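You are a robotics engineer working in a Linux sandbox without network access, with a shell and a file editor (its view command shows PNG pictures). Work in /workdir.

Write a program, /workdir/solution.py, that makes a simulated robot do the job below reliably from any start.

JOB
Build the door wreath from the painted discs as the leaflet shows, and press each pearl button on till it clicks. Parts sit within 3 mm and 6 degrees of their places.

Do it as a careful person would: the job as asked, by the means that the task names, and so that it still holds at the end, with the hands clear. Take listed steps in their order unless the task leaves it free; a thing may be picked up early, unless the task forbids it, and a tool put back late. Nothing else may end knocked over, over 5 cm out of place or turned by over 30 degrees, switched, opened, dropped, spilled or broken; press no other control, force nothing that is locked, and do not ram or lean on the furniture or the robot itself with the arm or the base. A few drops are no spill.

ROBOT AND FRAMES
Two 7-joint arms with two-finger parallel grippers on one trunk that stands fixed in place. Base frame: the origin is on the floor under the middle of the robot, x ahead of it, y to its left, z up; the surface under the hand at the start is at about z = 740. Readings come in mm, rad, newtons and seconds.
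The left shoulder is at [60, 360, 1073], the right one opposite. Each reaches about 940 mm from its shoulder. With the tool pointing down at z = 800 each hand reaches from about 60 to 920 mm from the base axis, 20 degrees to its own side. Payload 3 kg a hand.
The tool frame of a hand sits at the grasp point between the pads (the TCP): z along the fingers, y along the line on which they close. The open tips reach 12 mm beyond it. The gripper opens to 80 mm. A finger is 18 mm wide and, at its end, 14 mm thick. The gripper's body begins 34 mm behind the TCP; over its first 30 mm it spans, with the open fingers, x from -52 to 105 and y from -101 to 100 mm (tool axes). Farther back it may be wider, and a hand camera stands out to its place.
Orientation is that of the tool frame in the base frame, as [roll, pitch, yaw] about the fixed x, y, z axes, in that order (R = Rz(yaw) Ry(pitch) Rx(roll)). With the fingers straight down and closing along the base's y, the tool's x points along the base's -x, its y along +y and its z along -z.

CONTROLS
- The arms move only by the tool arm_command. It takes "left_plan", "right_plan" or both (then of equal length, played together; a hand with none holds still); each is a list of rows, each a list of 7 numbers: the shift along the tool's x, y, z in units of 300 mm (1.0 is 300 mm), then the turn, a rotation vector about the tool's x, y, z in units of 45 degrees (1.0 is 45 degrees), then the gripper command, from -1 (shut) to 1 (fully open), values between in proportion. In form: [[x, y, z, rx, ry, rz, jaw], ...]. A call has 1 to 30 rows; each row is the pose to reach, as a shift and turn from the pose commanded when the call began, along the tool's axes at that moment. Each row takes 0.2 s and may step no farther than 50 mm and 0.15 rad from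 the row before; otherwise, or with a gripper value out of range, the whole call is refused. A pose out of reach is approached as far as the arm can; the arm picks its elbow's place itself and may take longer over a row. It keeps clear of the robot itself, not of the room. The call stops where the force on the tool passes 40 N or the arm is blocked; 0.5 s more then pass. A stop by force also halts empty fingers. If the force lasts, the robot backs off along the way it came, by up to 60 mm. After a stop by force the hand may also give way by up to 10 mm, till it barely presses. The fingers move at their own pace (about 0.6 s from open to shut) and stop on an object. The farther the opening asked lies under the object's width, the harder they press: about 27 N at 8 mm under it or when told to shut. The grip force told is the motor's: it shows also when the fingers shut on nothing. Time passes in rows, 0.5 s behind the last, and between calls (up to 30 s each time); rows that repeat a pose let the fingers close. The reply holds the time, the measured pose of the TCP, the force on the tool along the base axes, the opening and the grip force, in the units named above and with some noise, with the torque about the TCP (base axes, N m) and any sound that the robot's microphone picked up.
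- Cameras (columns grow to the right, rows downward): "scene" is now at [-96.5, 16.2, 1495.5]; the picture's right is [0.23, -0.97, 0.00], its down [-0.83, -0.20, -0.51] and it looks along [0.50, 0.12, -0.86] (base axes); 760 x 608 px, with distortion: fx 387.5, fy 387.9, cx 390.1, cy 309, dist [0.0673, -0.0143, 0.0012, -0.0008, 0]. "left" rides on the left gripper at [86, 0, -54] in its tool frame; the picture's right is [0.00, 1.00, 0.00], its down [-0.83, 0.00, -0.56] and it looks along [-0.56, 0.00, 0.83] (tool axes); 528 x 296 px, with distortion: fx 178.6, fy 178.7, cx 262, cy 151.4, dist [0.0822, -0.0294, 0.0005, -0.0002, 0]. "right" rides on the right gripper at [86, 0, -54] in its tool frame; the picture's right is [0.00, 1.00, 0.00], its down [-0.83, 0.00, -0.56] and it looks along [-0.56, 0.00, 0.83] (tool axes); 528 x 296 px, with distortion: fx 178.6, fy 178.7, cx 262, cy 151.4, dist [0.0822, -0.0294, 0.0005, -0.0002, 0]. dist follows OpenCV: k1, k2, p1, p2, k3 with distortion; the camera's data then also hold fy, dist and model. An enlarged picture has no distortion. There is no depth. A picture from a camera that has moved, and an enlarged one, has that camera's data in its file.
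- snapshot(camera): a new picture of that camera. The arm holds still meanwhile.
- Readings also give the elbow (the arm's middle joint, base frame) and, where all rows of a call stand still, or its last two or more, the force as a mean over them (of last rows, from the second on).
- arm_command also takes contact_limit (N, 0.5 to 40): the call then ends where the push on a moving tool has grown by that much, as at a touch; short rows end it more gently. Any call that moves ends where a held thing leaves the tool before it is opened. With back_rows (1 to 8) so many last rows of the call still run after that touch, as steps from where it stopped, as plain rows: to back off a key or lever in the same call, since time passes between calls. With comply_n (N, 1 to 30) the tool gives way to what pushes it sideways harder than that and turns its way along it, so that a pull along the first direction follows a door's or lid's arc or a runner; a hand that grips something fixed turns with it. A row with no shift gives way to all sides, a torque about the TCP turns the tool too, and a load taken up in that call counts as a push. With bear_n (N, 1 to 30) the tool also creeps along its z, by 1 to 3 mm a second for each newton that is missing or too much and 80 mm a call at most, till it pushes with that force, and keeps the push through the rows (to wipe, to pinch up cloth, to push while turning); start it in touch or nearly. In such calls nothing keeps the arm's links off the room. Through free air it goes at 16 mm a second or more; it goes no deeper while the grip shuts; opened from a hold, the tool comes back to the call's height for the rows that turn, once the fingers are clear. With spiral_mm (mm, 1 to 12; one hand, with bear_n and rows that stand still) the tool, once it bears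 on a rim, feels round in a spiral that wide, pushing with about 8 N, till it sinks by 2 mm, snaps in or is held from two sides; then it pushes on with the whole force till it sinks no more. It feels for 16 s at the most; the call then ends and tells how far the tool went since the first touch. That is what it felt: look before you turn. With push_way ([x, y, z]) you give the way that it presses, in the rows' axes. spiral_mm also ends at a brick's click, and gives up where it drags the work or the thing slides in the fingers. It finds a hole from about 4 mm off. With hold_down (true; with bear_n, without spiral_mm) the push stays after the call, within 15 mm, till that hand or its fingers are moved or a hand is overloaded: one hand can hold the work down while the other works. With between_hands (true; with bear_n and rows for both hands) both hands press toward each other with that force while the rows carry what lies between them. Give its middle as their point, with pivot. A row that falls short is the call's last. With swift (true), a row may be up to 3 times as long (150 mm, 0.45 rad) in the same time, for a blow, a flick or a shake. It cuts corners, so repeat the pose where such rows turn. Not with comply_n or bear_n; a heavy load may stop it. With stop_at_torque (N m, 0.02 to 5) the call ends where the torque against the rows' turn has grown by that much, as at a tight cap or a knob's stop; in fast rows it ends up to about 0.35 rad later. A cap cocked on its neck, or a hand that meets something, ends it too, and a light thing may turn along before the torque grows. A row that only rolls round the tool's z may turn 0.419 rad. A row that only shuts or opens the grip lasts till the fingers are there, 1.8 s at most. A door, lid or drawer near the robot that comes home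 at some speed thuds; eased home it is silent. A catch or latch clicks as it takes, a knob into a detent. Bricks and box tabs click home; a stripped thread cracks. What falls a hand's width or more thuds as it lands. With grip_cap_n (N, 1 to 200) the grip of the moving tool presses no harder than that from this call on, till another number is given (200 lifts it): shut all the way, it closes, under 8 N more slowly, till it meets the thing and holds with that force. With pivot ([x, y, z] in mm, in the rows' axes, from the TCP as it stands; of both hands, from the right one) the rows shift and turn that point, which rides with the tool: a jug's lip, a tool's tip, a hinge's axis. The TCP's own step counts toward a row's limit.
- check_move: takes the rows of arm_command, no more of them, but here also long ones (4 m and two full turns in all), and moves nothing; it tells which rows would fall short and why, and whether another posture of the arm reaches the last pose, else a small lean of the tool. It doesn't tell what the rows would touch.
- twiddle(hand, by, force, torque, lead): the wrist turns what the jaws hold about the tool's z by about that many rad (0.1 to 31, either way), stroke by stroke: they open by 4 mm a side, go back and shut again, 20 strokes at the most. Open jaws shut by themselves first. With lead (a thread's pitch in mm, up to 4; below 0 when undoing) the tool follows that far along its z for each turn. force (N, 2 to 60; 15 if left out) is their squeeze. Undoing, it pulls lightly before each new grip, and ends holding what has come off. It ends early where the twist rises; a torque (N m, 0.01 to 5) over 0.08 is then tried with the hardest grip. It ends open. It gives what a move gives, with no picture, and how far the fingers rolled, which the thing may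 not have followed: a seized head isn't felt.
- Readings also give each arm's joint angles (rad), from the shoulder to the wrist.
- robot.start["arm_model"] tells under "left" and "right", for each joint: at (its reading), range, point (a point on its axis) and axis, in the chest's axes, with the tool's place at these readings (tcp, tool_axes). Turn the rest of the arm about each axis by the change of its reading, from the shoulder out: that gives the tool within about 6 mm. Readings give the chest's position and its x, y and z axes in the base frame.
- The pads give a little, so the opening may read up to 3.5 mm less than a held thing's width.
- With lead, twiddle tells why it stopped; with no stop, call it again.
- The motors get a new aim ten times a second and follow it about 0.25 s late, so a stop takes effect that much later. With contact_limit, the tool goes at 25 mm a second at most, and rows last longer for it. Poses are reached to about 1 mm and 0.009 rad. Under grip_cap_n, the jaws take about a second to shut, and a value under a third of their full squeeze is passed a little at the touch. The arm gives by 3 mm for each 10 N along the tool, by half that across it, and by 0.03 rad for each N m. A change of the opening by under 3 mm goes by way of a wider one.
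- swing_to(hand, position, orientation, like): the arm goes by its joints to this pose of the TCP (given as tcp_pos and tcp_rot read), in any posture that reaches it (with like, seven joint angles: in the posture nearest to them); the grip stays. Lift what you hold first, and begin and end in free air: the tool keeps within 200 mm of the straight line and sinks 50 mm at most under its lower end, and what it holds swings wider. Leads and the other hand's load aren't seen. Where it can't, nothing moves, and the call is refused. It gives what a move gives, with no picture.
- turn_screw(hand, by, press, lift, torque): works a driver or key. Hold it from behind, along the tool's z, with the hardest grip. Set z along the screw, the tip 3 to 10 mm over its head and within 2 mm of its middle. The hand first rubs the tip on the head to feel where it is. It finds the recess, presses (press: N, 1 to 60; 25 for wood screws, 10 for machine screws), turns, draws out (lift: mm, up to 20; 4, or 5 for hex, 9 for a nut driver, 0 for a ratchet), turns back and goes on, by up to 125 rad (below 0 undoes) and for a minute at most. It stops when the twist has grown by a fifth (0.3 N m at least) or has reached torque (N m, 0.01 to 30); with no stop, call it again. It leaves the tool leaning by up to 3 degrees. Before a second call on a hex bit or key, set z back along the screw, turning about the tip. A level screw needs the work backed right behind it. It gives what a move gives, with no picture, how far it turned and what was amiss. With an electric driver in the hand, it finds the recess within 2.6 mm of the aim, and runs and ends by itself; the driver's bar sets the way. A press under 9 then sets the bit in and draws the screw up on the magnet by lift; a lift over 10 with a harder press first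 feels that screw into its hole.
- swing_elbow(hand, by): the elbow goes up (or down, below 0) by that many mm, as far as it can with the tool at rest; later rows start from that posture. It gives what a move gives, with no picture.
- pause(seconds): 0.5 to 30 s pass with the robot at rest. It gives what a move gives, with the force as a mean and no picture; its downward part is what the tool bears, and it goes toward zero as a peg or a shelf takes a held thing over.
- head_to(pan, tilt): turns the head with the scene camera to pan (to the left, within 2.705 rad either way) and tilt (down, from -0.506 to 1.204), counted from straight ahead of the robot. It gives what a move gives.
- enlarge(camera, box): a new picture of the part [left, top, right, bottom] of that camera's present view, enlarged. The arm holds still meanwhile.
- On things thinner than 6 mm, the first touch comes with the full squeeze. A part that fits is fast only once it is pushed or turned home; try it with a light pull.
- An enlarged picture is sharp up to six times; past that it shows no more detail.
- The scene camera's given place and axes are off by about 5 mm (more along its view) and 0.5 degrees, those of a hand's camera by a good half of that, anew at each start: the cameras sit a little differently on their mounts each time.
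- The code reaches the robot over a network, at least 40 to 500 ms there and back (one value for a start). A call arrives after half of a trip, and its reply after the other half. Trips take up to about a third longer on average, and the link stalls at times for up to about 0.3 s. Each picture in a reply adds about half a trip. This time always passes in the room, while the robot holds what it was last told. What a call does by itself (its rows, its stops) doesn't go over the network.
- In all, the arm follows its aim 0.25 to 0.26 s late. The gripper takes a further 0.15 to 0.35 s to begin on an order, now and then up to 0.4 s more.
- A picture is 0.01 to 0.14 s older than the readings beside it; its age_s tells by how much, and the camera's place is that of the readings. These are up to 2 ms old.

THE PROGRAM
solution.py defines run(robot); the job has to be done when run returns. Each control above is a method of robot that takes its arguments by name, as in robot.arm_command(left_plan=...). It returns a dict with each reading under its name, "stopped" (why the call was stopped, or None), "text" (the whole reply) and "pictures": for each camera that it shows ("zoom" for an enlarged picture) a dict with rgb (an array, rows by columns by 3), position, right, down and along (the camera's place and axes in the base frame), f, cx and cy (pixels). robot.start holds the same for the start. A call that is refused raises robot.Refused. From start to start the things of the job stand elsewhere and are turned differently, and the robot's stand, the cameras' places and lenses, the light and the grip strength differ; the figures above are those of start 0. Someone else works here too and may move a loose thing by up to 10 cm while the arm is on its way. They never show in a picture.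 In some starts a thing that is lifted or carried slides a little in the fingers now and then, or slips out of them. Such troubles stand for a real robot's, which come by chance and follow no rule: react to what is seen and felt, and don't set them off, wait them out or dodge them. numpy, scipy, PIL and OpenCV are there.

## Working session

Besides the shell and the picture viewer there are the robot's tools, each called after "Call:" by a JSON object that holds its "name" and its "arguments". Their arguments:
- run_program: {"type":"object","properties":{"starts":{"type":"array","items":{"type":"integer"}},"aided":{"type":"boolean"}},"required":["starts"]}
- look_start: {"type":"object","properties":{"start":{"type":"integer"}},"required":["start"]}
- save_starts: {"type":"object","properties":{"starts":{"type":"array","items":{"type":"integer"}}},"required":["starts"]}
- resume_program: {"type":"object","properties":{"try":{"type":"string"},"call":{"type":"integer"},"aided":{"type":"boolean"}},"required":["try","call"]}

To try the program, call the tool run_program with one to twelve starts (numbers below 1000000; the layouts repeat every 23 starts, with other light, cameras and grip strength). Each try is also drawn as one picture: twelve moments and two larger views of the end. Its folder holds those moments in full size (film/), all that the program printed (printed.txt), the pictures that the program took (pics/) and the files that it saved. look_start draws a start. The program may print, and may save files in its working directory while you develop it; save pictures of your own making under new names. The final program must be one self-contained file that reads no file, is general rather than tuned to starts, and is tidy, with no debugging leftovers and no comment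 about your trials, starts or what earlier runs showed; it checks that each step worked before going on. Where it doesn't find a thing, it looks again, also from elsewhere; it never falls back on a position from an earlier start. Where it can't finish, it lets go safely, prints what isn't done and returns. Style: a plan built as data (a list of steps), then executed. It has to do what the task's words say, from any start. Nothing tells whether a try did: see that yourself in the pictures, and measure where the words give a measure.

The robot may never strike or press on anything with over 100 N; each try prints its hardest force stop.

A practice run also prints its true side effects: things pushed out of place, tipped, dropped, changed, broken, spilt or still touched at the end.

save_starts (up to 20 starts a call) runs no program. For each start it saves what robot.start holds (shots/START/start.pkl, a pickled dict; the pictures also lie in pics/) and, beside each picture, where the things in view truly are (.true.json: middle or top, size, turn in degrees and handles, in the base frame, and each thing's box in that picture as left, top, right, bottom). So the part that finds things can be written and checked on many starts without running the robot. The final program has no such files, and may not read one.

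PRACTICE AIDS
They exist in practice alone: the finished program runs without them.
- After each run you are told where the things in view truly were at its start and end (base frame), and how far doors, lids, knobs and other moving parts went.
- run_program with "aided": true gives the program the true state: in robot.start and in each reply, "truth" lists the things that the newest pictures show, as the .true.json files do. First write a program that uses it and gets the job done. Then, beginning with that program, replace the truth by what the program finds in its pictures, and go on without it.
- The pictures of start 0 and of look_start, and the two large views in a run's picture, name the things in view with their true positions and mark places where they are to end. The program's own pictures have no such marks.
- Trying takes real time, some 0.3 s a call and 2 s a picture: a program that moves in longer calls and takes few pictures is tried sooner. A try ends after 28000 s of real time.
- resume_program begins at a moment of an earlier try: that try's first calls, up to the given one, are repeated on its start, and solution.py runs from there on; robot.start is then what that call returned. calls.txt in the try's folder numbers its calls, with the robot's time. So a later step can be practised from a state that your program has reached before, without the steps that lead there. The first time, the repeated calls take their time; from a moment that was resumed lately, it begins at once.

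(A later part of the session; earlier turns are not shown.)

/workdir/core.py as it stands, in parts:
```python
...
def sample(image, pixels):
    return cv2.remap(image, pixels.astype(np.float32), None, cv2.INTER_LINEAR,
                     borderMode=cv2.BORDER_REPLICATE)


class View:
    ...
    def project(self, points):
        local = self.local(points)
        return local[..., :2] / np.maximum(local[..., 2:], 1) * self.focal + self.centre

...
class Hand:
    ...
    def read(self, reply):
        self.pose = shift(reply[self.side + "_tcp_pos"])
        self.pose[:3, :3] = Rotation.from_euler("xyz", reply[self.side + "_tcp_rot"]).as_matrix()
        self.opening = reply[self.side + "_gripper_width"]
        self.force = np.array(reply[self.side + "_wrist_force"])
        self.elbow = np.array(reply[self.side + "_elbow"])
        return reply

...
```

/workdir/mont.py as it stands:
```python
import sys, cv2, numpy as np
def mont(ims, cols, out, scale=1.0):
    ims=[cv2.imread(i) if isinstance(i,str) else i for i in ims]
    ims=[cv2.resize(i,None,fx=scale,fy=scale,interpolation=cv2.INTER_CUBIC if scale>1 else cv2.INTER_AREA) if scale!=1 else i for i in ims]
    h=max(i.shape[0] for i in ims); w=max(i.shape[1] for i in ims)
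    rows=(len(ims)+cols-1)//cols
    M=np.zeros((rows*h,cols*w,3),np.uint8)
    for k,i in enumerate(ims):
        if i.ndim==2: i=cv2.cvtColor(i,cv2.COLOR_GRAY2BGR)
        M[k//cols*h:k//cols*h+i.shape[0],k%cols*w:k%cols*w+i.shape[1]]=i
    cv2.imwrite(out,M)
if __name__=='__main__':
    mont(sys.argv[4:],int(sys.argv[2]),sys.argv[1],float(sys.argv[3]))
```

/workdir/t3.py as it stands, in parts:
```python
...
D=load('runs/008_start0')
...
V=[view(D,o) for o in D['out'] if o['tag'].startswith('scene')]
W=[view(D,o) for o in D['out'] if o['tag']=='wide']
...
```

```bash
cd /workdir; cat src/e_hands.py src/f_finding.py
```

```text
# ------------------------------------------------------------------------------------ hands

CAMERA = np.array([86.0, 0, -54])
FINGERTIP = 12.3
FINGER_BOXES = np.array([[(-10, 0.3, -11), (10, 15, 12)], [(-12, 6, -40), (12, 27, -9)]])
FINGER_BALLS = np.array([*product((-8, 0, 8), (1, 7, 13), [FINGERTIP - 1], [1]),
                         *product((-7, 7), (2, 12), (4, -5), [2.5]), (0, 13, -16, 10), (0, 17, -28, 11)])
BODY_BALLS = np.array([*product((-17, 17), np.linspace(-93, 93, 15), [-44.5], [12]),
                       *product([0], np.linspace(-84, 84, 11), [-54.5], [22]),
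                       *product([0], np.linspace(-72, 72, 5), [-88], [36]),
                       *product([-48], (-13, 0, 13), (-50, -66, -82), [7]),
                       (91, 0, -68, 23), (60, 0, -84, 12), (0, 62, -135, 40), (0, -78, -120, 22),
                       *product([0], [0], (-135, -175, -215, -255), [50])])
UPPER_ARM, FOREARM, WRIST_OFFSET, TOOL_LENGTH = 326.6, 392.8, 88.0, 207.0


class Hand:
    """One arm with its gripper and camera."""

    def __init__(self, robot, side, world):
        self.robot, self.side, self.world = robot, side, world
        model = robot.start["arm_model"][side]
        self.shoulder = np.add(robot.start["chest position"], model["point"][0])
        sign = -np.sign(np.dot(model["axis"][6], model["tool_axes"][2]))
        self.twist_range = np.sort(sign * np.degrees(model["range"][6]))
        self.mount = np.eye(4)
        self.held = None
        self.read(robot.start)
        self.jaw = self.opening
        picture = robot.start["pictures"][side]
        self.frame = np.array(picture["rgb"].shape[1::-1])
        self.focal, self.lens_centre = picture["f"], np.array([picture["cx"], picture["cy"]])
        self.lens = inv(self.pose) @ View(picture).camera

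    def read(self, reply):
        self.pose = shift(reply[self.side + "_tcp_pos"])
        self.pose[:3, :3] = Rotation.from_euler("xyz", reply[self.side + "_tcp_rot"]).as_matrix()
        self.opening = reply[self.side + "_gripper_width"]
        self.force = np.array(reply[self.side + "_wrist_force"])
        self.elbow = np.array(reply[self.side + "_elbow"])
        return reply

    def posture(self, tools):
        """With the elbow up: the wrists, elbows and last joint angles, and how far within reach."""
        fingers = tools[..., :3, 2]
        bend = spot(tools) - TOOL_LENGTH * fingers
        forearm = away = unit((bend - self.shoulder) * [1, 1, 0])
        for _ in range(4):
            outward = forearm + 0.6 * away
            outward = unit(outward - dot(outward, fingers)[..., None] * fingers)
            wrist = bend - WRIST_OFFSET * outward
            reach = norm(wrist - self.shoulder, axis=-1, keepdims=True)
            ahead = (wrist - self.shoulder) / reach
            side = unit(np.cross(Z, ahead))
            run = np.minimum((reach ** 2 + UPPER_ARM ** 2 - FOREARM ** 2) / (2 * reach), UPPER_ARM)
            elbow = self.shoulder + run * ahead + np.sqrt(abs(UPPER_ARM ** 2 - run ** 2)) * np.cross(ahead, side)
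            forearm = unit(wrist - elbow)
            forearm = unit(forearm + 0.215 * np.cross(side, forearm))
        middle = self.twist_range.mean()
        twist = np.degrees(np.arctan2(-dot(outward, tools[..., :3, 1]), -dot(outward, tools[..., :3, 0])))
        twist = (twist - middle + 180) % 360 - 180 + middle
        spare = np.min([(708 - reach[..., 0]) / 40, (reach[..., 0] - 240) / 60,
                        (np.ptp(self.twist_range) / 2 - 6 - abs(twist - middle)) / 20,
                        (dot(forearm, outward) + 0.25) / 0.5, (dot(outward, away) - 0.2) / 0.3], axis=0)
        return wrist, elbow, twist, spare

    def reaches(self, tools):
        return self.posture(tools)[3] > 0

    def clearance(self, tools, solids, opening=None, loaded=False):
        """How far hand and arm stay from the solids at each tool pose, up to 15 mm."""
        finger = FINGER_BALLS + [0, (self.opening if opening is None else opening) / 2, 0, 0]
        balls = [finger, finger * [1, -1, 1, 1], BODY_BALLS]
        if loaded and self.held:
            kind = self.held.kind
            rim = placed(self.held.pose, polar(kind.span, np.arange(0, 360, 15)))
            balls += [np.c_[rim, np.full(len(rim), 4)], [[*self.held.middle, np.hypot(kind.radius, kind.height / 2)]]]
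        balls = np.vstack(balls)
        wrist, elbow = self.posture(tools)[:2]
        arm = np.stack([wrist + (elbow - wrist) * share for share in (0, 0.25, 0.5, 0.75, 1)], -2)
        gaps = distance(solids, np.concatenate([placed(tools, balls[:, :3]), arm], -2), 95)
        return np.minimum((gaps - np.r_[balls[:, 3], [80] * 5]).min(-1), 15)

    def coordinates(self, tools):
        """Tool poses as position, yaw and lean; the yaw keeps within the wrist's range."""
        fingers = tools[..., :3, 2]
        lean = unit(np.cross(-Z, fingers)) * angle_between(-Z, fingers)[..., None]
        yaw = heading(-(turn(lean, -1) @ tools)[..., :3, 0])
        expected = heading(spot(tools) - self.shoulder) + self.posture(tools)[2]
        yaw = yaw + 360 * np.round((expected - yaw) / 360)
        return np.concatenate([spot(tools), yaw[..., None], lean[..., :2]], -1)

    def effort(self, tools, start=None):
        """Roughly the seconds that it takes to get to each pose."""
        change = self.coordinates(tools) - self.coordinates(self.pose if start is None else start)
        return np.maximum(norm(change[..., :3], axis=-1) / 200, norm(change[..., 3:], axis=-1) / 37)

    @staticmethod
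    def interpolate(keys, step, degrees=7.5):
        """Tool poses along straight legs between coordinates, without the first."""
        rows = []
        for start, end in zip(keys, keys[1:]):
            count = int(np.ceil(max(norm((end - start)[:3]) / step, norm((end - start)[3:]) / degrees)))
            rows += list(np.linspace(start, end, count + 1)[1:])
        rows = np.array(rows or keys[-1:])
        return shift(rows[:, :3]) @ turn(rows[:, 4:] @ np.eye(2, 3), 1) @ fingers_down(rows[:, 3])

    def route(self, goal):
        """Poses that lead to the goal: up, across as low as is safe, and down. None if there are none."""
        start, end = self.coordinates(self.pose), self.coordinates(goal)
        solids = self.world.solids()
        hubs = placed(self.world.table, grid((-120, 0, 100), np.arange(-450, 451, 150)))
        hubs = hubs[np.argsort(norm((hubs - start[:3])[:, :2], axis=1) + norm((hubs - end[:3])[:, :2], axis=1))]
        lowest = min(start[2], end[2])
        heights = [lowest] + [h for h in TABLE_HEIGHT + np.array([70, 95, 120, 160, 230, 330]) if h > lowest + 5]
        options = [(hub, height) for hub in [None, *hubs[:12]] for height in heights]
        ranks = [rank * 25 + height for rank in range(13) for height in heights]
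        for hub, height in (options[k] for k in np.argsort(ranks, kind="stable")):
            up, over = start.copy(), end.copy()
            up[2], over[2] = max(up[2], height), max(over[2], height)
            across = [up, over]
            if hub is not None:
                across[1:1] = [np.r_[hub[:2], max(up[2], over[2]), key[3:]] for key in (up, over)]
            path = np.concatenate([self.interpolate([up], 1), self.interpolate(across, 12, 5)])
            spare = self.posture(path)[3]
            if spare.min() < min(0, spare[0] - 0.1):
                continue
            gaps = self.clearance(path, solids, loaded=True)
            if gaps.min() > min(12, gaps[0] - 0.5, gaps[-1] - 0.5) and (gaps[5:-5] > 5).all():
                return self.interpolate([start, *across, end], 30 if self.held else 45)
        return None

    def follow(self, poses, **options):
        """Move through the poses, 0.2 s each; the reply of the last call."""
        for first in range(0, len(poses), 20):
            steps = inv(self.pose) @ poses[first:first + 20]
            rows = np.c_[spot(steps) / 300, rotation_vector(steps) / (np.pi / 4),
                         np.full(len(steps), np.clip(self.jaw / 40 - 1, -1, 1))]
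            reply = self.read(self.robot.arm_command(**{self.side + "_plan": rows.tolist()}, **options))
            if reply["stopped"]:
                break
        return reply

    def glide(self, goal, step=30, **options):
        """Move straight to a pose nearby."""
        return self.follow(self.interpolate([self.coordinates(self.pose), self.coordinates(goal)], step), **options)

    def travel(self, goals):
        """Go round the obstacles to the first of the goals that has a way to it."""
        for goal in goals:
            path = self.route(goal)
            if path is not None:
                reply = self.follow(path)
                if reply["stopped"] or norm(spot(self.pose) - spot(goal)) > 4:
                    raise Setback(f"the {self.side} hand did not arrive: {reply['stopped']}")
                return self.raise_elbow()
        raise Setback(f"the {self.side} hand found no way")

    def raise_elbow(self):
        """Bring a strayed elbow back over the arm, where the planning expects it."""
        wanted = self.posture(self.pose)[1]
        if norm(wanted - self.elbow) > 90:
            self.read(self.robot.swing_elbow(hand=self.side, by=float(wanted[2] - self.elbow[2] + 25)))

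    def park(self):
        """Go to rest, high and out of the other hand's way."""
        outward = np.sign(self.shoulder[1])
        rests = shift(self.shoulder + [(x, outward * y, 20) for x, y in ((330, 130), (380, 0))]) @ fingers_down()
        if norm(spot(rests) - spot(self.pose), axis=1).min() > 10:
            self.travel(rests[self.clearance(rests, self.world.solids()) > 10])

    def vantages(self, point, distance_wanted, slant, aim=(34, 0), unlike=(), but=None):
        """Tool poses from which the camera sees the point, best first.

        Slant is the wanted angle of the line of sight from the vertical; aim is that line's angle
        from the fingers and to the side. Lines near those in unlike are avoided.
        """
        yaw = self.coordinates(self.pose)[3]
        yaws, pitches, ranges = np.array(list(product(
            yaw + np.arange(0, 360, 15), (-20, -10, 0, 10, 20, 30), (1, 1.3, 1.7)))).T
        tools = fingers_down(yaws, pitches)
        sights = placed(tools, spot(turn(Y, -aim[0]) @ turn(X, aim[1]) @ shift(Z))[None])[:, 0]
        eyes = point - sights * (ranges * distance_wanted)[:, None]
        tools = shift(eyes) @ tools @ shift(-CAMERA)
        spare = self.posture(tools)[3]
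        cost = self.effort(tools) + abs(angle_between(sights, -Z) - slant) / 8 + 8 * (ranges - 1)
        cost += 2 * np.maximum(1 - spare, 0)
        for eye in unlike:
            cost += np.maximum(45 - angle_between(eye - point, -sights), 0) / 5
        order = [k for k in np.argsort(cost) if spare[k] > 0 and tools[k, 2, 3] > TABLE_HEIGHT + 65]
        if not order:
            return tools[:0]
        tools, eyes, cost = tools[order], eyes[order], cost[order]
        lines = point + (eyes - point)[:, None] * np.geomspace(0.1, 0.9, 14)[:, None]
        cost += np.maximum(10 - distance(self.world.obstacles(but), lines, 10).min(1), 0) / 2
        order = np.argsort(cost)
        return tools[order][self.clearance(tools[order], self.world.solids(), loaded=True) > 10]

    def photograph(self, point, span):
        """An enlarged picture that covers the span round the point."""
        local = placed(inv(self.pose @ self.lens @ self.mount), point[None])[0]
        size = self.frame
        middle = self.lens_centre + self.focal * local[:2] / local[2]
        half = size / 2 * np.clip(self.focal * span * norm(local) / local[2] ** 2 / size[1], 1 / 6, 1)
        middle = np.clip(middle, half, size - half)
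        box = np.round(np.r_[middle - half, middle + half]).astype(int).tolist()
        return View(self.robot.enlarge(camera=self.side, box=box)["pictures"]["zoom"], self)

    def look(self, point, span, distance_wanted=140, slant=35, **options):
        """Move the camera to where it sees the point well, and take a picture."""
        self.travel(self.vantages(point, distance_wanted, slant, **options)[:12])
        return self.photograph(point, span)

    def calibrate(self, part):
        """Find how the camera really sits on the hand, from looks at a disc from all sides."""
        shape, slack = part.kind.shape, (FREE, FREE, FREE, 5, 5, FREE)
        views, seen, pose = [], [], part.pose
        for distance_wanted, slant, aim in ((220, 5, (30, 0)), (140, 35, (34, 0)), (150, 52, (34, 0)),
                                            (190, 35, (10, 28)), (190, 35, (10, -28)), (140, 25, (34, 0))):
            views.append(self.look(spot(pose), 140 if views else 210, distance_wanted, slant, aim=aim,
                                   unlike=[view.eye for view in views], but=part))
            found, fit = locate(shape, views[-1:], [pose], 16 if seen else 40, 2, slack)
            if fit < 0.5:
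                raise Setback(f"the {self.side} camera lost sight of the {part.kind.name}")
            seen.append(spot(found))
            pose = found if len(seen) == 1 else pose
        system = np.vstack([np.c_[np.eye(3), -view.camera[:3, :3]] for view in views] + [np.eye(3, 6, 3) / 5])
        solution = np.linalg.lstsq(system, np.r_[np.ravel(seen), 0, 0, 0], rcond=None)[0]
        self.mount = self.mount @ shift(solution[3:])
        pose = shift(solution[:3] - spot(pose)) @ pose
        pose = refine(shape, pose, views, (3, 3, 2, 2, 1.5, 1, 1, 0.7), slack, calibrate=self)
        if min(agreement(shape, pose, [view], 0.4) for view in views) < 0.5:
            self.mount = np.eye(4)
            raise Setback(f"the {self.side} camera's looks at the {part.kind.name} disagree")
        part.pose = pose


# ---------------------------------------------------------------------------------- finding


def resting_poses(kind, point, levels):
    """The ways in which a part may rest near the point on surfaces at the levels."""
    if kind.span:
        leans = [(0, 0)] + [(14 if kind.keyed else 7, bearing) for bearing in range(0, 360, 60)]
    else:
        leans = [(0, 0)] + [(lean, bearing) for lean in (20, 40, 65, 90, 115, 140)[:4 if kind.reversible else 6]
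                            for bearing in range(0, 180 if lean == 90 and kind.reversible else 360,
                                                 12 if lean == 90 else 30)]
        leans += [] if kind.reversible else [(180, 0)]
    leans, bearings, yaws = np.array([(*lean, yaw) for lean in leans
                                      for yaw in (range(0, 360, 12) if kind.keyed else [0])]).T
    turns = turn(polar(1, bearings + 90), leans) @ turn(Z, yaws) @ shift(-Z * kind.height / 2)
    body = np.vstack([*kind.shape.solids, circle(0.8 * kind.span, 0)])
    drops = placed(turns, body)[..., 2].min(-1)
    return np.concatenate([shift(np.r_[point[:2], level] - drops[:, None] * Z) @ turns for level in levels])


def hues(rgb):
    """Redness and blueness: the logarithms of red and of blue over green."""
    return np.log((rgb[..., 0] + 8) / (rgb[..., 1] + 8)), np.log((rgb[..., 2] + 8) / (rgb[..., 1] + 8))


def coloured(kind, red, blue):
    """Whether hues suit the paint of a small part."""
    return {SHORT: (red > 0.12) & (red < 0.55) & (blue < -0.08) & (blue > -0.5),
            TALL: (red < -0.18) & (blue < -0.12),
            PEARL: (abs(red) < 0.2) & (blue > -0.35) & (blue < 0.12),
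            BOW: (red > 0.55) & (blue > -0.2) & (blue < 0.25),
            BUTTERFLY: (red > 0.25) & (blue < -0.55)}[kind]


class Overhead:
    """A view redrawn as seen from straight above, on a grid of cells just over the table."""

    def __init__(self, view, centre, half, cell, slant=55):
        self.cell = cell
        xs, ys = (np.arange(-h, h, cell) + c for c, h in zip(centre, half))
        self.points = np.stack(np.broadcast_arrays(xs[:, None], ys, TABLE_HEIGHT + 13), -1)
        self.rgb = sample(cv2.GaussianBlur(view.rgb, (0, 0), 0.6), view.project(self.points))
        self.seen = view.shows(self.points) & (angle_between(view.eye - self.points, Z) < slant)
        self.red, self.blue = hues(self.rgb)
        grey = self.seen & (abs(self.red) < 0.2) & (abs(self.blue) < 0.2) & (self.rgb[..., 1] > 70)
        if grey.any():
            self.red -= np.median(self.red[grey]) + 0.03
            self.blue -= np.median(self.blue[grey])
        self.light = np.log(self.rgb.max(-1) + 8)

    def mean(self, image, inner, outer):
        """The image's mean over a ring round each cell."""
        marks = np.arange(-(outer // self.cell), outer // self.cell + 1) * self.cell
        radii = np.hypot(marks[:, None], marks)
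        ring = ((radii >= inner) & (radii <= outer)).astype(np.float32)
        return cv2.filter2D(image.astype(np.float32), -1, ring / ring.sum())

    def peaks(self, response, least, apart):
        """The strongest places of a response, with their strengths."""
        response = np.where(self.seen, response, 0).astype(np.float32)
        found = []
        while response.max() > least and len(found) < 12:
            cell = np.unravel_index(response.argmax(), response.shape)
            found.append((self.points[cell], response[cell]))
            cv2.circle(response, (int(cell[1]), int(cell[0])), int(apart / self.cell), 0, -1)
        return found

    def rings(self):
        green = coloured(TALL, self.red, self.blue) & self.seen
        return self.peaks(self.mean(green, RING_INNER + 5, RING_OUTER - 5) - self.mean(green, 0, RING_INNER - 15)
                          - self.mean(green, RING_OUTER + 10, RING_OUTER + 25), 0.3, 200)

    def discs(self):
        """Places that have a disc's black rim round them."""
        rim = self.mean(self.light, 53, 59)
        return self.peaks(np.minimum(self.mean(self.light, 20, 45), self.mean(self.light, 63, 70)) - rim, 0.3, 70)

    def blobs(self, kind):
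        """Places with a patch of the kind's colour and size."""
        if kind is PEARL:
            pale = np.log(self.rgb[..., 2] + 8)
            soft, step = self.mean(pale, 0, 3), 13 / self.cell
            around = [np.roll(soft, np.round(offset[:2]).astype(int), (0, 1))
                      for offset in polar(step, np.arange(0, 360, 30))]
            rise = self.mean(pale, 0, 5) - np.sort(around, axis=0)[-3]
            return self.peaks(rise * (self.mean(coloured(kind, self.red, self.blue), 0, 5) > 0.6), 0.04, 15)
        paint = coloured(kind, self.red, self.blue) & self.seen
        if kind.span:
            return self.peaks(self.mean(paint, 0, 38) - self.mean(paint, 48, 56), 0.06, 70)
        if kind is SHORT:
            paint &= self.light < self.mean(self.light, 16, 35) - 0.15
        return self.peaks(self.mean(paint, 0, 11) - 0.7 * self.mean(paint, 22, 28), 0.3, 20)
```

```bash
cd /workdir; cat dev_rec.py dev_collect.py rec.py t3.py
```

```text
# ======================================================================== development only
import pickle, time, traceback
np.set_printoptions(precision=2, suppress=True, linewidth=220)
RECORDS = []
TAG = [None]
TRUTH = {}
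class Spy:
    def __init__(s, robot):
        s.robot = robot; s.start = robot.start; s.Refused = robot.Refused; s.n = 0; s.clock = 0; s.note(robot.start); s.log = []
    def note(s, r):
        s.truth = r.get('truth')
        for t in (s.truth['things'] if isinstance(s.truth, dict) else s.truth or []):
            key = [k for k in TRUTH if k[0] == t['name'] and norm(np.subtract(k[1], t['centre'])) < 6]
            TRUTH[key[0] if key else (t['name'], tuple(t['centre']))] = t
    def __getattr__(s, name):
        f = getattr(s.robot, name)
        def call(**k):
            r = f(**k); s.n += 1; s.clock = r.get('clock', s.clock); s.note(r)
            c = dict(r); c['pictures'] = {n: {**p, 'rgb': cv2.imencode('.png', p['rgb'])[1]} for n, p in r.get('pictures', {}).items()}
            s.log.append((name, k, c, TAG[0]))
            return r
        return call
def kind_of(name):
    for k in KINDS:
        if k.name.split()[0] in name.split(): return k
def run(robot):
    robot = Spy(robot); out = []
    try: collect(robot, out)
    except Exception: traceback.print_exc(); print(traceback.format_exc()[-900:])
    pickle.dump(dict(start=robot.start, log=robot.log, out=out, truth=TRUTH), open('rec.pkl', 'wb'))
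def collect(robot, out):
    def find(n): return [t for t in TRUTH.values() if n in t['name']]
    def keep(tag, v, **k): out.append(dict(tag=tag, call=robot.n - 1, side=v.hand and v.hand.side, tool=v.tool, opening=v.opening, **k))
    ring = np.array(find('ring')[0]['centre']) + [0, 4, 0]; ring[2] = 740
    w = World(shift(ring))
    L, R = [Hand(robot, s, w) for s in ('left', 'right')]
    for h in (L, R):
        def spy(h=h, f=h.raise_elbow):
            wanted = h.posture(h.pose)[1]; d = norm(wanted - h.elbow); f()
            if d > 70: print('elbow', h.side, h.coordinates(h.pose), 'off %.0f -> %.0f' % (d, norm(wanted - h.elbow)))
        h.raise_elbow = spy
    keep('scene', View(robot.enlarge(camera='scene', box=[0, 0, 759, 607])['pictures']['zoom']))
    R.park(); L.park()
    v = View(robot.enlarge(camera='scene', box=[0, 0, 759, 607])['pictures']['zoom']); keep('scene', v)
    for dy in (-400, 0, 400):
        c = v.project(ring + [30, dy, 0]); keep('scenezoom', View(robot.enlarge(camera='scene', box=[int(a) for a in np.clip(np.r_[c - [125, 100], c + [125, 100]], 0, [759, 607] * 2)])['pictures']['zoom']))
    for h, n in ((R, 'blue'), (L, 'pink')):
        t = find(n)[0]; part = Part(kind_of(t['name']), shift(np.array(t['centre']) + [8, -10, -7]))
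        TAG[0] = 'cal'
        try:
            h.calibrate(part); print(h.side, 'mount', spot(h.mount), np.degrees(rotation_vector(h.mount)), 'disc', spot(part.pose), tilt(part.pose), t['centre'], robot.clock)
        except Setback as e: print('CAL', e)
        TAG[0] = None
        out.append(dict(tag='mount', side=h.side, mount=h.mount))
        for dx, dy in ([(-70, 0), (-70, 410), (170, 400), (120, 0)] if h is L else [(-70, -400), (170, -400)]):
            p = ring + [dx, dy, 0]
            try: v = h.look(p, 400, 330, 12, aim=(22, 0))
            except Setback as e: print('STATION', dx, dy, e); continue
            keep('wide', v)
            for t in list(TRUTH.values()):
                k = kind_of(t['name']); c = np.array(t['centre'])
                if k and v.shows(c[None])[0] and angle_between(c - v.eye, -Z) < 48:
                    keep('zoom', h.photograph(c, 170 if k in DISCS else 110 if k.span else 60), truth=t)
        if h is R: h.park()
    print('clock', robot.clock, 'things', len([t for t in TRUTH.values() if kind_of(t['name'])]))
    w.table = shift((np.array(find('pink')[0]['centre']) + find('blue')[0]['centre']) / 2 * [1, 1, 0] + [-8, 0, 740])
    w.leaflet = w.table @ shift((192, 0, 0)); w.doubt = 15
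    todo = [t for t in TRUTH.values() if kind_of(t['name']) and (kind_of(t['name']) not in DISCS or t['tilt'] > 1)]
    for h in (L, R):
        mine = [t for t in todo if (t['centre'][1] > ring[1] - 120) == (h is L)]
        while mine:
            t = min(mine, key=lambda t: norm(t['centre'] - spot(h.pose))); mine.remove(t)
            k = kind_of(t['name']); c = np.array(t['centre']); eyes = []
            for i in range(2):
                try: v = h.look(c, 140 if k in DISCS else 100 if k.span else 55, 140, 35, unlike=eyes)
                except Setback as e: print('LOOK', t['name'], c, e); break
                eyes.append(v.eye); keep('close', v, truth=t)
        h.park()
    print('done', robot.clock, robot.n)
import pickle, sys, numpy as np, cv2
from core import *
from mont import mont
np.set_printoptions(precision=2,suppress=True,linewidth=220)
class Stub: pass
def load(run):
    D=pickle.load(open(f'{run}/rec.pkl','rb')); r=Stub(); r.start=D['start']; D['robot']=r
    D['world']=World(shift((448,194,740)))
    D['hands']={s:Hand(r,s,D['world']) for s in('left','right')}
    for o in D.get('out',[]):
        if o['tag']=='mount': D['hands'][o['side']].mount=o['mount']
    return D
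def pic(D,call):
    p=dict(D['log'][call][2]['pictures']['zoom']); p['rgb']=cv2.imdecode(p['rgb'],1); return p
def view(D,o):
    v=View(pic(D,o['call']),D['hands'][o['side']] if o['side'] else None); v.tool,v.opening=o['tool'],o['opening']; return v
def bgr(v): return np.ascontiguousarray(v.rgb[:,:,::-1]).astype(np.uint8)
def draw(v,shape,pose,im=None,col=(255,0,0),text=None):
    im=bgr(v) if im is None else im
    for u in v.project(shape.edges(v,pose)[0]): cv2.circle(im,(int(u[0]*16),int(u[1]*16)),12,col,-1,cv2.LINE_AA,4)
    if text: cv2.putText(im,text,(4,16),0,.55,(0,0,255),2)
    return im
from rec import *
D=load('runs/008_start0')
class Head: mount=np.eye(4); pose=None; opening=None
V=[view(D,o) for o in D['out'] if o['tag'].startswith('scene')]
W=[view(D,o) for o in D['out'] if o['tag']=='wide']
head=Head()
View_shows=View.shows
def shows(s,p):
    h=s.hand
    if h is head:
        px=s.project(p); return ((px>2)&(px<s.size-3)).all(-1)
    return View_shows(s,p)
View.shows=shows
for v in V: v.hand=head
offs=[np.array(c) for c in [(456,440,749),(456,-60,749)]]
sh=Shape(2.5,[],[l+o for o in offs for l in PINK.shape.upper])
pose,fit=locate(sh,V[2:],[np.eye(4)],30,2,ON_TABLE); print(spot(pose),fit)
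head.mount=shift(-spot(pose)@V[1].camera[:3,:3])
refine(sh,np.eye(4),V[2:],(5,4,3,2,1,1),[FIXED]*6,calibrate=head); print(spot(head.mount),np.degrees(rotation_vector(head.mount)))
for c in [(559,570,749),(353,570,749),(559,-190,749),(353,-190,749)]:
    pose,fit=locate(PINK.shape,V[2:],[shift(c)],10,2,ON_TABLE); print(spot(pose)-c,fit)
wr=Wreath(shift((448,194,740)))
for vs in (V[2:],W[2:]):
    pose,fit=locate(wr.shape(),vs,wr.pose@turn(Z,np.arange(0,360,4)),20,4,ON_TABLE); print('ring',spot(pose),heading(pose[:3,0]),fit)
ims=[draw(v,wr.shape(),pose) for v in (W[2],W[5])]
for y in(505,-125):
  for vs in (V[2:],W):
    pose,fit=locate(BOARD,vs,shift((456,y,740))@turn(Z,np.arange(-9,10,3)),40,4,ON_TABLE); print('board',spot(pose),heading(pose[:3,0]),fit)
def ortho(v,P):
    return np.ascontiguousarray(sample(v.rgb,v.project(P))[:,:,::-1]).astype(np.uint8)
def mark(im,xs,ys,st):
    for i,x in enumerate(xs):
        if x%st==0:
            cv2.putText(im,str(int(x)),(0,i+4),0,.35,(255,0,0),1)
            for j,y in enumerate(ys):
                if y%st==0: im[i,j]=(255,0,0); cv2.putText(im,str(int(y)),(j-12,10),0,.35,(255,0,0),1)
    return im
xs=np.arange(1100,180,-1.);ys=np.arange(860,-480,-1.)
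a=mark(ortho(V[1],np.stack(np.broadcast_arrays(xs[:,None],ys,740),-1)),xs,ys,50)
cv2.imwrite('v/a.png',a)
out=[]
for v in (V[1],V[3],W[5],W[1]):
    us=np.arange(330,-10,-.5);ys=np.arange(420,-40,-.5)
    P=np.stack(np.broadcast_arrays(640+us[:,None]*np.sin(np.radians(25)),ys,741+us[:,None]*np.cos(np.radians(25))),-1)
    out.append(mark(ortho(v,P),us,ys,20))
mont(out+ims,2,'v/b.png')
```

View /workdir/start0/pics/000_scene.png

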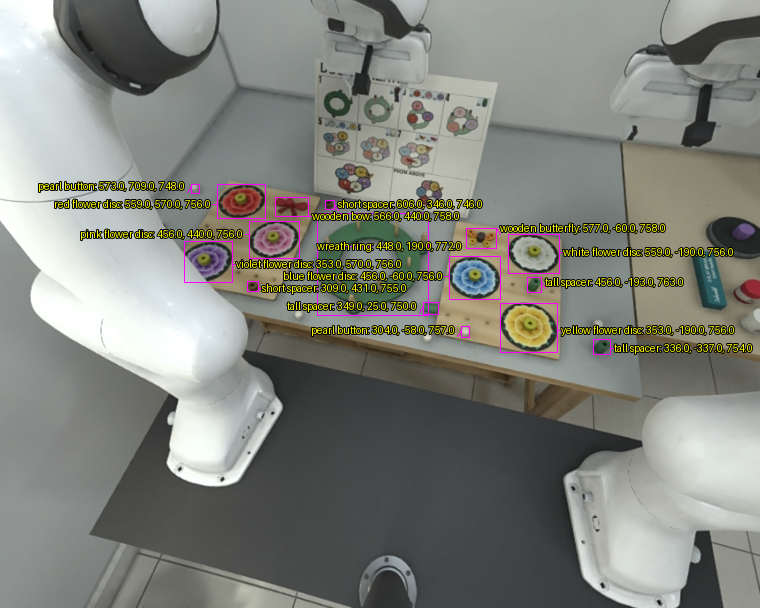

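```bash
cd /workdir; python3 t3.py; cat mont.py; ls runs runs/008_start0; cat shots/0/pics/000_scene.true.json | head -60; cat t2.py
```

```text
[10.96  7.71 -0.  ] 0.8898113880383933
[ 2.53  4.84 -9.08] [-0.37  0.18  0.18]
[-0.17 -0.1  -0.  ] 0.8758693886045192
[ 0.03  0.11 -0.  ] 0.769221684013648
[-0.01  0.03 -0.  ] 0.8990424777430297
[ 0.06 -0.08  0.  ] 0.8672179927426447
ring [448.04 193.97 740.  ] -0.0014394617394806962 0.7949931360300921
ring [447.93 194.17 739.99] -0.06984784102282907 0.6832234415527162
board [455.34 505.43 740.  ] 0.0001939452852208064 0.7156877620319346
board [456.01 504.65 740.  ] 0.058725363872238784 0.6848721505464704
board [ 456.06 -125.57  740.  ] 0.006923724325170199 0.7818529939993782
board [ 454.75 -124.38  740.  ] -0.4015375233020355 0.6326234370718087
import sys, cv2, numpy as np
def mont(ims, cols, out, scale=1.0):
    ims=[cv2.imread(i) if isinstance(i,str) else i for i in ims]
    ims=[cv2.resize(i,None,fx=scale,fy=scale,interpolation=cv2.INTER_CUBIC if scale>1 else cv2.INTER_AREA) if scale!=1 else i for i in ims]
    h=max(i.shape[0] for i in ims); w=max(i.shape[1] for i in ims)
    rows=(len(ims)+cols-1)//cols
    M=np.zeros((rows*h,cols*w,3),np.uint8)
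    for k,i in enumerate(ims):
        if i.ndim==2: i=cv2.cvtColor(i,cv2.COLOR_GRAY2BGR)
        M[k//cols*h:k//cols*h+i.shape[0],k%cols*w:k%cols*w+i.shape[1]]=i
    cv2.imwrite(out,M)
if __name__=='__main__':
    mont(sys.argv[4:],int(sys.argv[2]),sys.argv[1],float(sys.argv[3]))
runs:
002_start0
003_start0
004_start0
005_start0
006_start0
007_start0
008_start0

runs/008_start0:
calls.txt
film
film.png
pics
printed.txt
rec.pkl
solution.py
{"time_s": 0.0, "things": [{"name": "wreath ring", "centre": [448.0, 190.0, 772.0], "size": [259.0, 304.0, 64.0], "yaw": -90.0, "tilt": 0, "foot_top_z": [740.0, 803.0], "box": [317, 213, 428, 315]}, {"name": "short spacer", "centre": [606.0, 346.0, 746.0], "size": [22.0, 22.0, 12.0], "yaw": -2.0, "tilt": 0, "foot_top_z": [740.0, 752.0], "box": [325, 200, 334, 209]}, {"name": "violet flower disc", "centre": [353.0, 570.0, 756.0], "size": [120.0, 120.0, 14.0], "yaw": -90.0, "tilt": 0, "foot_top_z": [749.0, 763.0], "box": [184, 241, 232, 282]}, {"name": "tall spacer", "centre": [336.0, -337.0, 754.0], "size": [22.0, 22.0, 28.0], "yaw": 70.0, "tilt": 0, "foot_top_z": [740.0, 768.0], "box": [593, 339, 610, 354]}, {"name": "yellow flower disc", "centre": [353.0, -190.0, 756.0], "size": [120.0, 120.0, 14.0], "yaw": -40.0, "tilt": 0, "foot_top_z": [749.0, 763.0], "box": [500, 303, 557, 352]}, {"name": "short spacer", "centre": [309.0, 431.0, 755.0], "size": [22.0, 22.0, 12.0], "yaw": -113.0, "tilt": 0, "foot_top_z": [749.0, 761.0], "box": [247, 281, 258, 291]}, {"name": "pink flower disc", "centre": [456.0, 440.0, 756.0], "size": [120.0, 120.0, 14.0], "yaw": 10.0, "tilt": 0, "foot_top_z": [749.0, 763.0], "box": [249, 221, 299, 258]}, {"name": "tall spacer", "centre": [456.0, -193.0, 763.0], "size": [22.0, 22.0, 28.0], "yaw": -90.0, "tilt": 0,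 "foot_top_z": [749.0, 777.0], "box": [527, 277, 541, 292]}, {"name": "blue flower disc", "centre": [456.0, -60.0, 756.0], "size": [120.0, 120.0, 14.0], "yaw": 60.0, "tilt": 0, "foot_top_z": [749.0, 763.0], "box": [449, 256, 500, 299]}, {"name": "red flower disc", "centre": [559.0, 570.0, 756.0], "size": [120.0, 120.0, 14.0], "yaw": 110.0, "tilt": 0, "foot_top_z": [749.0, 763.0], "box": [217, 184, 265, 218]}, {"name": "tall spacer", "centre": [349.0, 25.0, 750.0], "size": [22.0, 22.0, 28.0], "yaw": 2.0, "tilt": 90, "foot_top_z": [736.0, 765.0], "box": [423, 302, 438, 314]}, {"name": "white flower disc", "centre": [559.0, -190.0, 756.0], "size": [120.0, 120.0, 14.0], "yaw": 160.0, "tilt": 0, "foot_top_z": [749.0, 763.0], "box": [508, 234, 559, 273]}, {"name": "wooden bow", "centre": [566.0, 440.0, 758.0], "size": [88.0, 52.0, 18.0], "yaw": -90.0, "tilt": 0, "foot_top_z": [749.0, 767.0], "box": [275, 197, 308, 216]}, {"name": "wooden butterfly", "centre": [577.0, -60.0, 758.0], "size": [73.0, 50.0, 18.0], "yaw": -90.0, "tilt": 0, "foot_top_z": [749.0, 767.0], "box": [466, 228, 496, 248]}, {"name": "pearl button", "centre": [573.0, 709.0, 748.0], "size": [18.0, 18.0, 16.0], "yaw": -127.0, "tilt": 0, "foot_top_z": [740.0, 756.0], "box": [191, 184, 199, 193]}, {"name": "pearl button", "centre": [304.0, -58.0, 757.0], "size": [18.0, 18.0, 16.0], "yaw": 147.0, "tilt": 0, "foot_top_z": [749.0, 765.0], "box": [461, 326, 469, 337]}]}from rec import *
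import time
ims=[]
for run in sys.argv[2:]:
  D=load(run)
  ring=[t for t in D['truth'].values() if 'ring' in t['name']][0]['centre']
  for o in D['out']:
    if o['tag'] in sys.argv[1].split(','):
        v=view(D,o); t0=time.time(); O=Overhead(v,np.array(ring[:2])+[60,0],(290,640),1.5 if o['tag']!='scene' else 2.5,55 if v.hand else 70); im=bgr(v)
        for nm,col,f in [('R',(0,0,0),O.rings()),('D',(255,0,255),O.discs()),('s',(0,0,255),O.blobs(SHORT)),('t',(0,255,0),O.blobs(TALL)),('p',(255,0,0),O.blobs(PEARL)),('bow',(255,255,0),O.blobs(BOW)),('fly',(255,128,0),O.blobs(BUTTERFLY))]:
            for p,s in f:
                u=v.project(p).astype(int); cv2.circle(im,tuple(u),3,col,-1); cv2.putText(im,'%s%.0f'%(nm,s*100),tuple(u+[4,-4]),0,.4,col,1)
        ims.append(im)
print(time.time()-t0)
mont(ims,3,'v/a.png',1.2 if ims[0].shape[0]<400 else .85)
```

View /workdir/v/b.png

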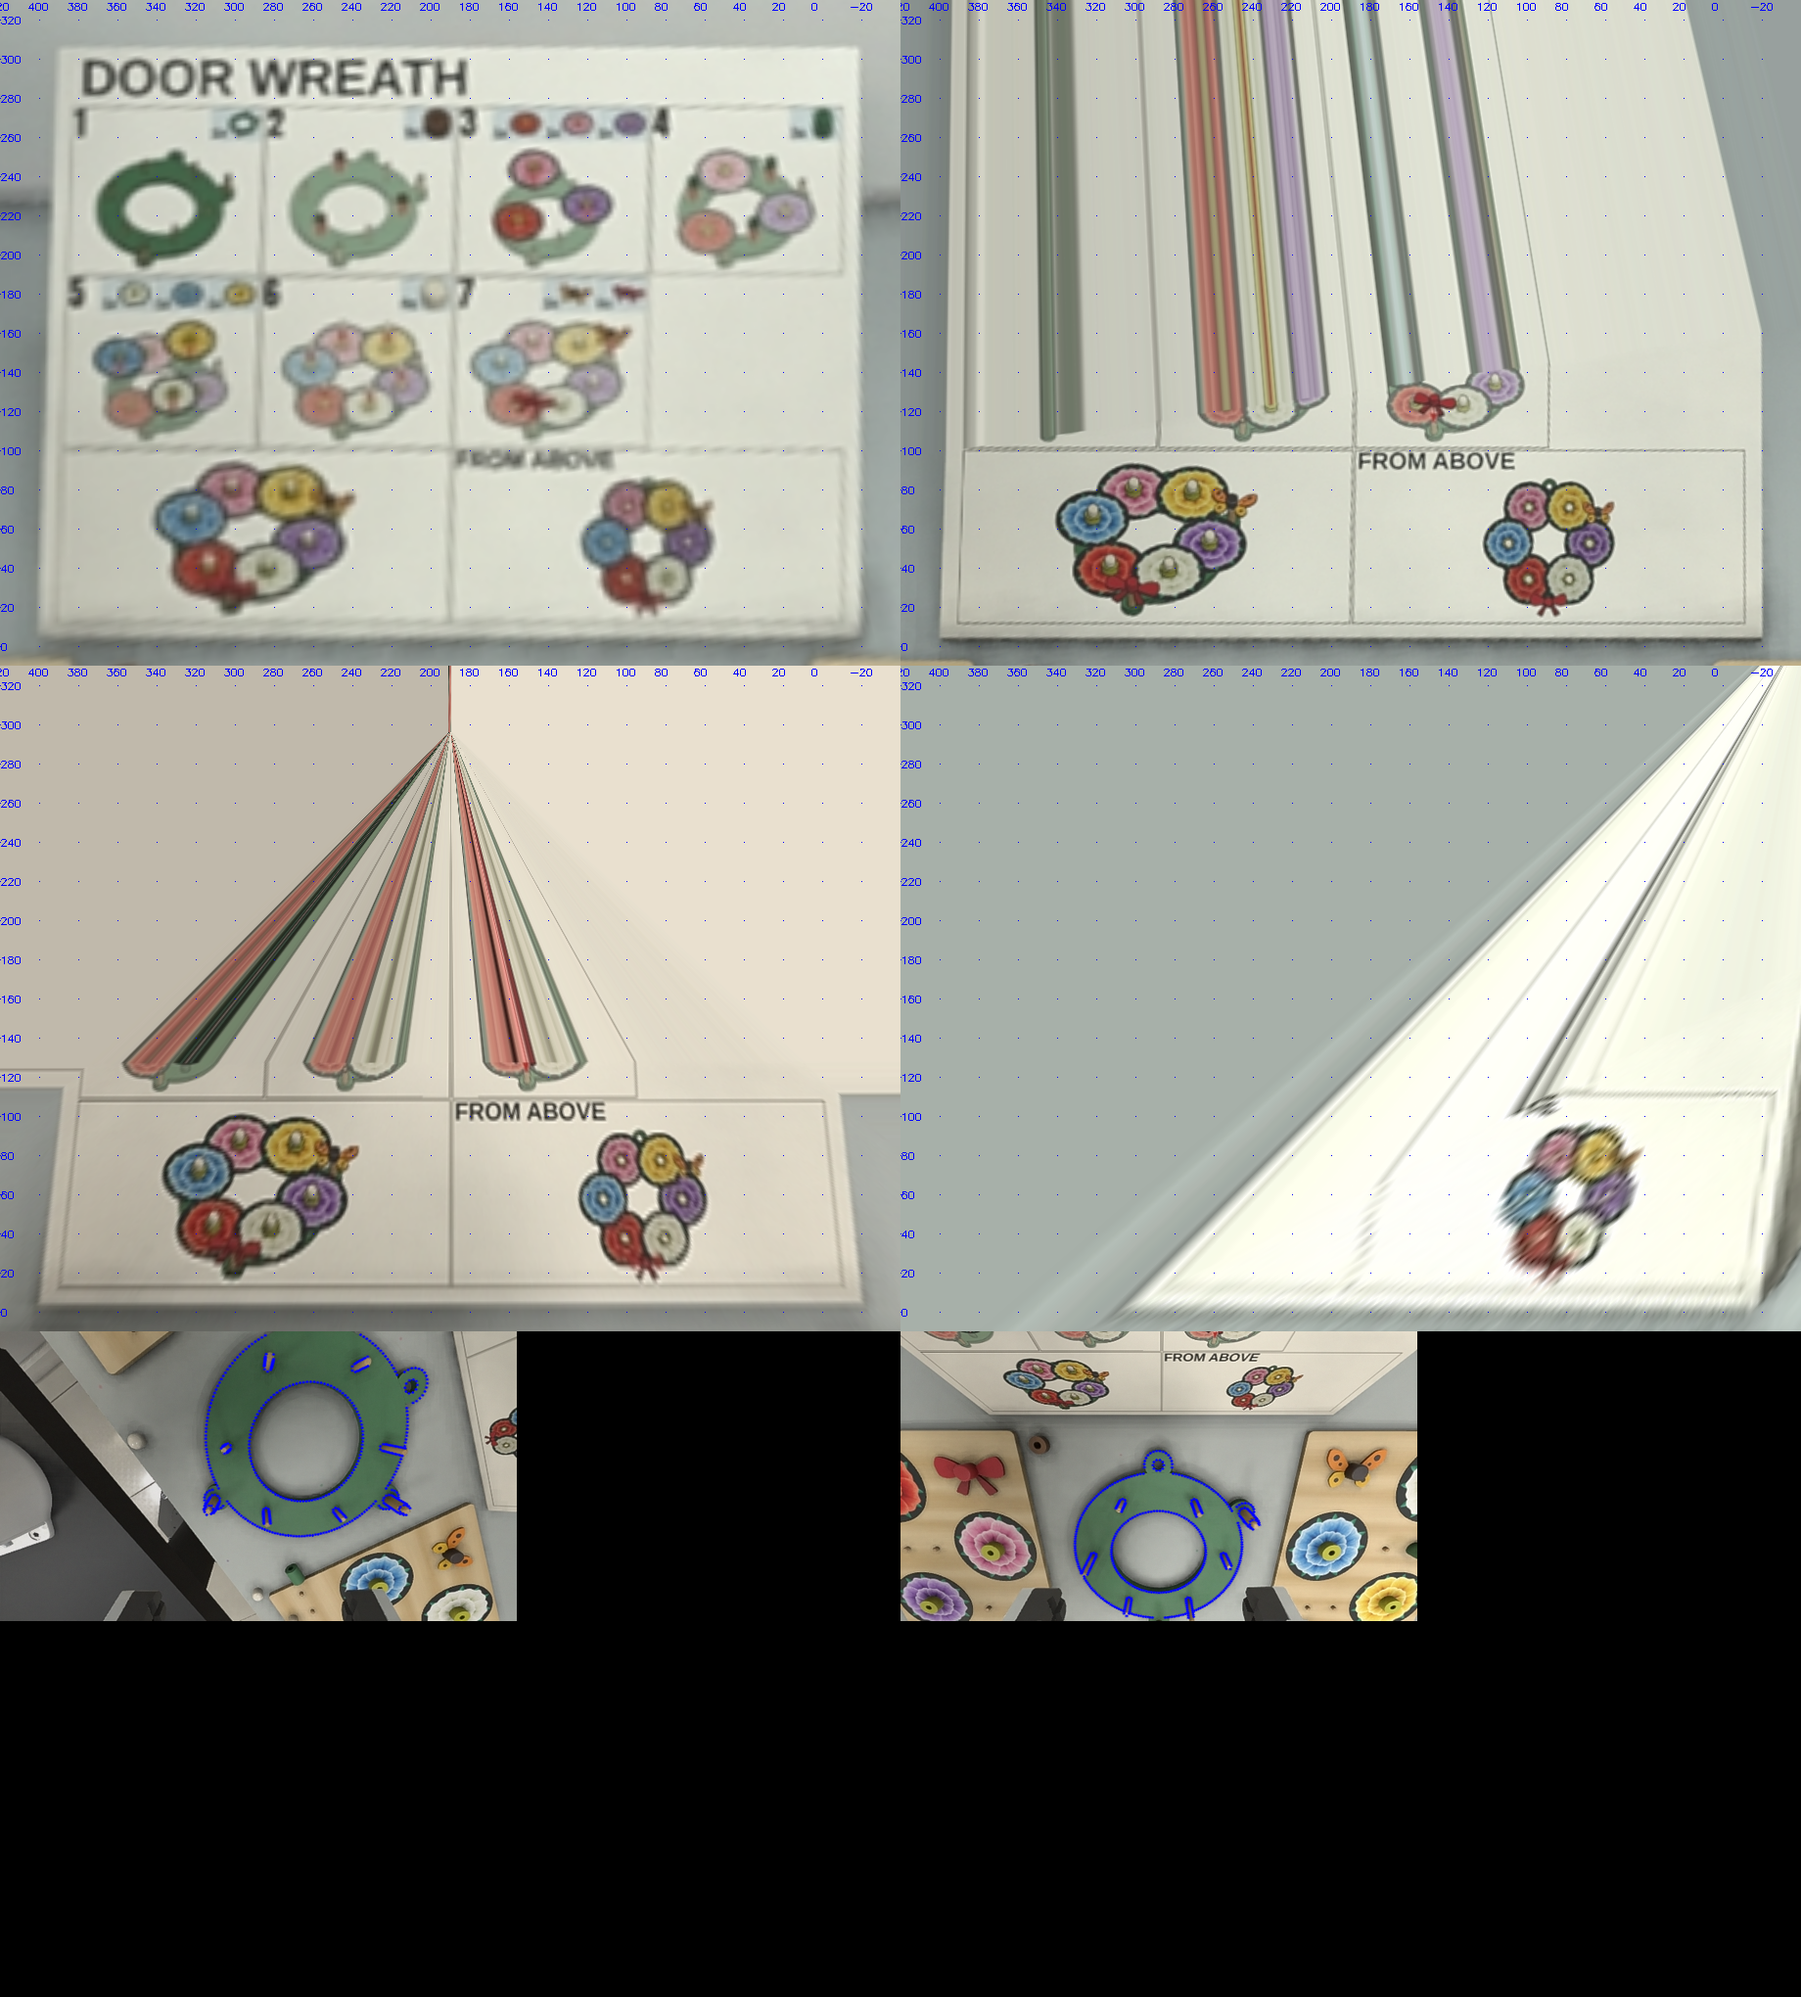

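View /workdir/v/a.png

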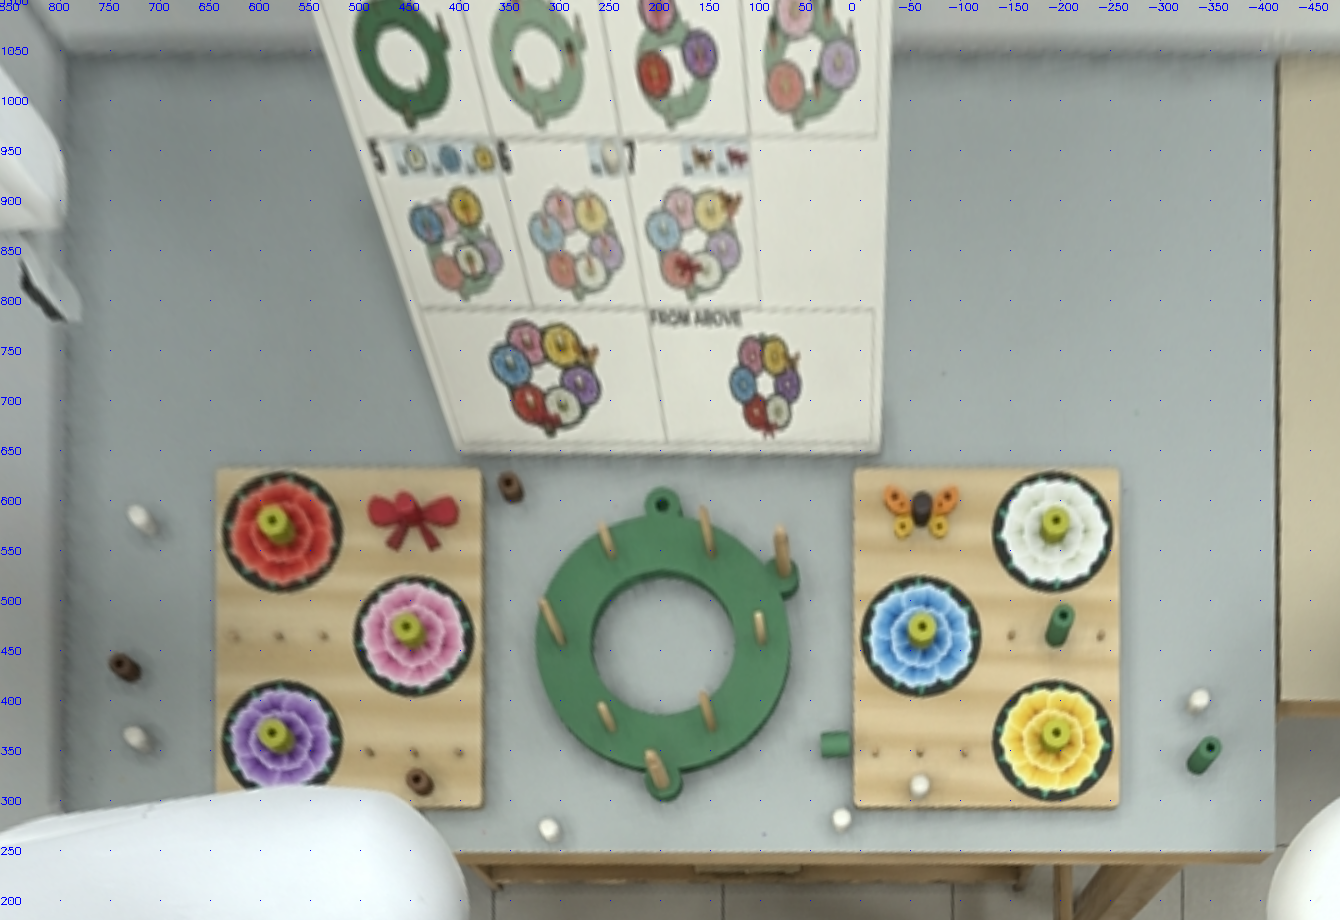

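```bash
cd /workdir; cat > t4.py <<'EOF'
exec(open('t3.py').read().split("for c in [(559")[0])
def ortho(v,P):
    return np.ascontiguousarray(sample(v.rgb,v.project(P))[:,:,::-1]).astype(np.uint8)
def mark(im,xs,ys,st):
    for i,x in enumerate(xs):
        if x%st==0:
            cv2.putText(im,str(int(x)),(0,i+4),0,.35,(255,0,0),1)
            for j,y in enumerate(ys):
                if y%st==0: im[i,j]=(255,0,0); cv2.putText(im,str(int(y)),(j-12,10),0,.35,(255,0,0),1)
    return im
out=[]
for v in (V[1],W[5]):
    us=np.arange(330,-10,-.5);ys=np.arange(420,-40,-.5)
    P=np.stack(np.broadcast_arrays(641+us[:,None]*np.sin(np.radians(30)),ys,744+us[:,None]*np.cos(np.radians(30))),-1)
    out.append(mark(ortho(v,P),us,ys,20))
mont(out,2,'v/b.png')
print(D['start']['pictures']['scene'].keys(), D['start'].keys())
for n,k,c,t in D['log'][:8]: print(n,{a:b for a,b in k.items() if 'plan' not in a},c.get('clock'),list(c['pictures']),[p['rgb'].shape for p in c['pictures'].values()])
EOF
python3 t4.py
```

```text
[10.96  7.71 -0.  ] 0.8898113880383933
[ 2.53  4.84 -9.08] [-0.37  0.18  0.18]
dict_keys(['position', 'right', 'down', 'along', 'f', 'cx', 'cy', 'fy', 'dist', 'model', 'age_s', 'rgb']) dict_keys(['stopped', 'text', 'clock', 'left_tcp_pos', 'left_tcp_rot', 'left_wrist_force', 'left_torque', 'left_gripper_width', 'left_gripper_force', 'left_joint angles', 'left_elbow', 'right_tcp_pos', 'right_tcp_rot', 'right_wrist_force', 'right_torque', 'right_gripper_width', 'right_gripper_force', 'right_joint angles', 'right_elbow', 'chest position', 'chest axes', 'head pan, tilt', 'truth', 'pictures', 'arm_model'])
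enlarge {'camera': 'scene', 'box': [0, 0, 759, 607]} None ['zoom'] [(595353,)]
arm_command {} 2.1 [] []
arm_command {} 4.5 [] []
enlarge {'camera': 'scene', 'box': [0, 0, 759, 607]} None ['zoom'] [(595770,)]
enlarge {'camera': 'scene', 'box': [418, 188, 668, 388]} None ['zoom'] [(569247,)]
enlarge {'camera': 'scene', 'box': [247, 155, 497, 355]} None ['zoom'] [(622265,)]
enlarge {'camera': 'scene', 'box': [93, 126, 343, 326]} None ['zoom'] [(552309,)]
arm_command {} 8.3 [] []
```

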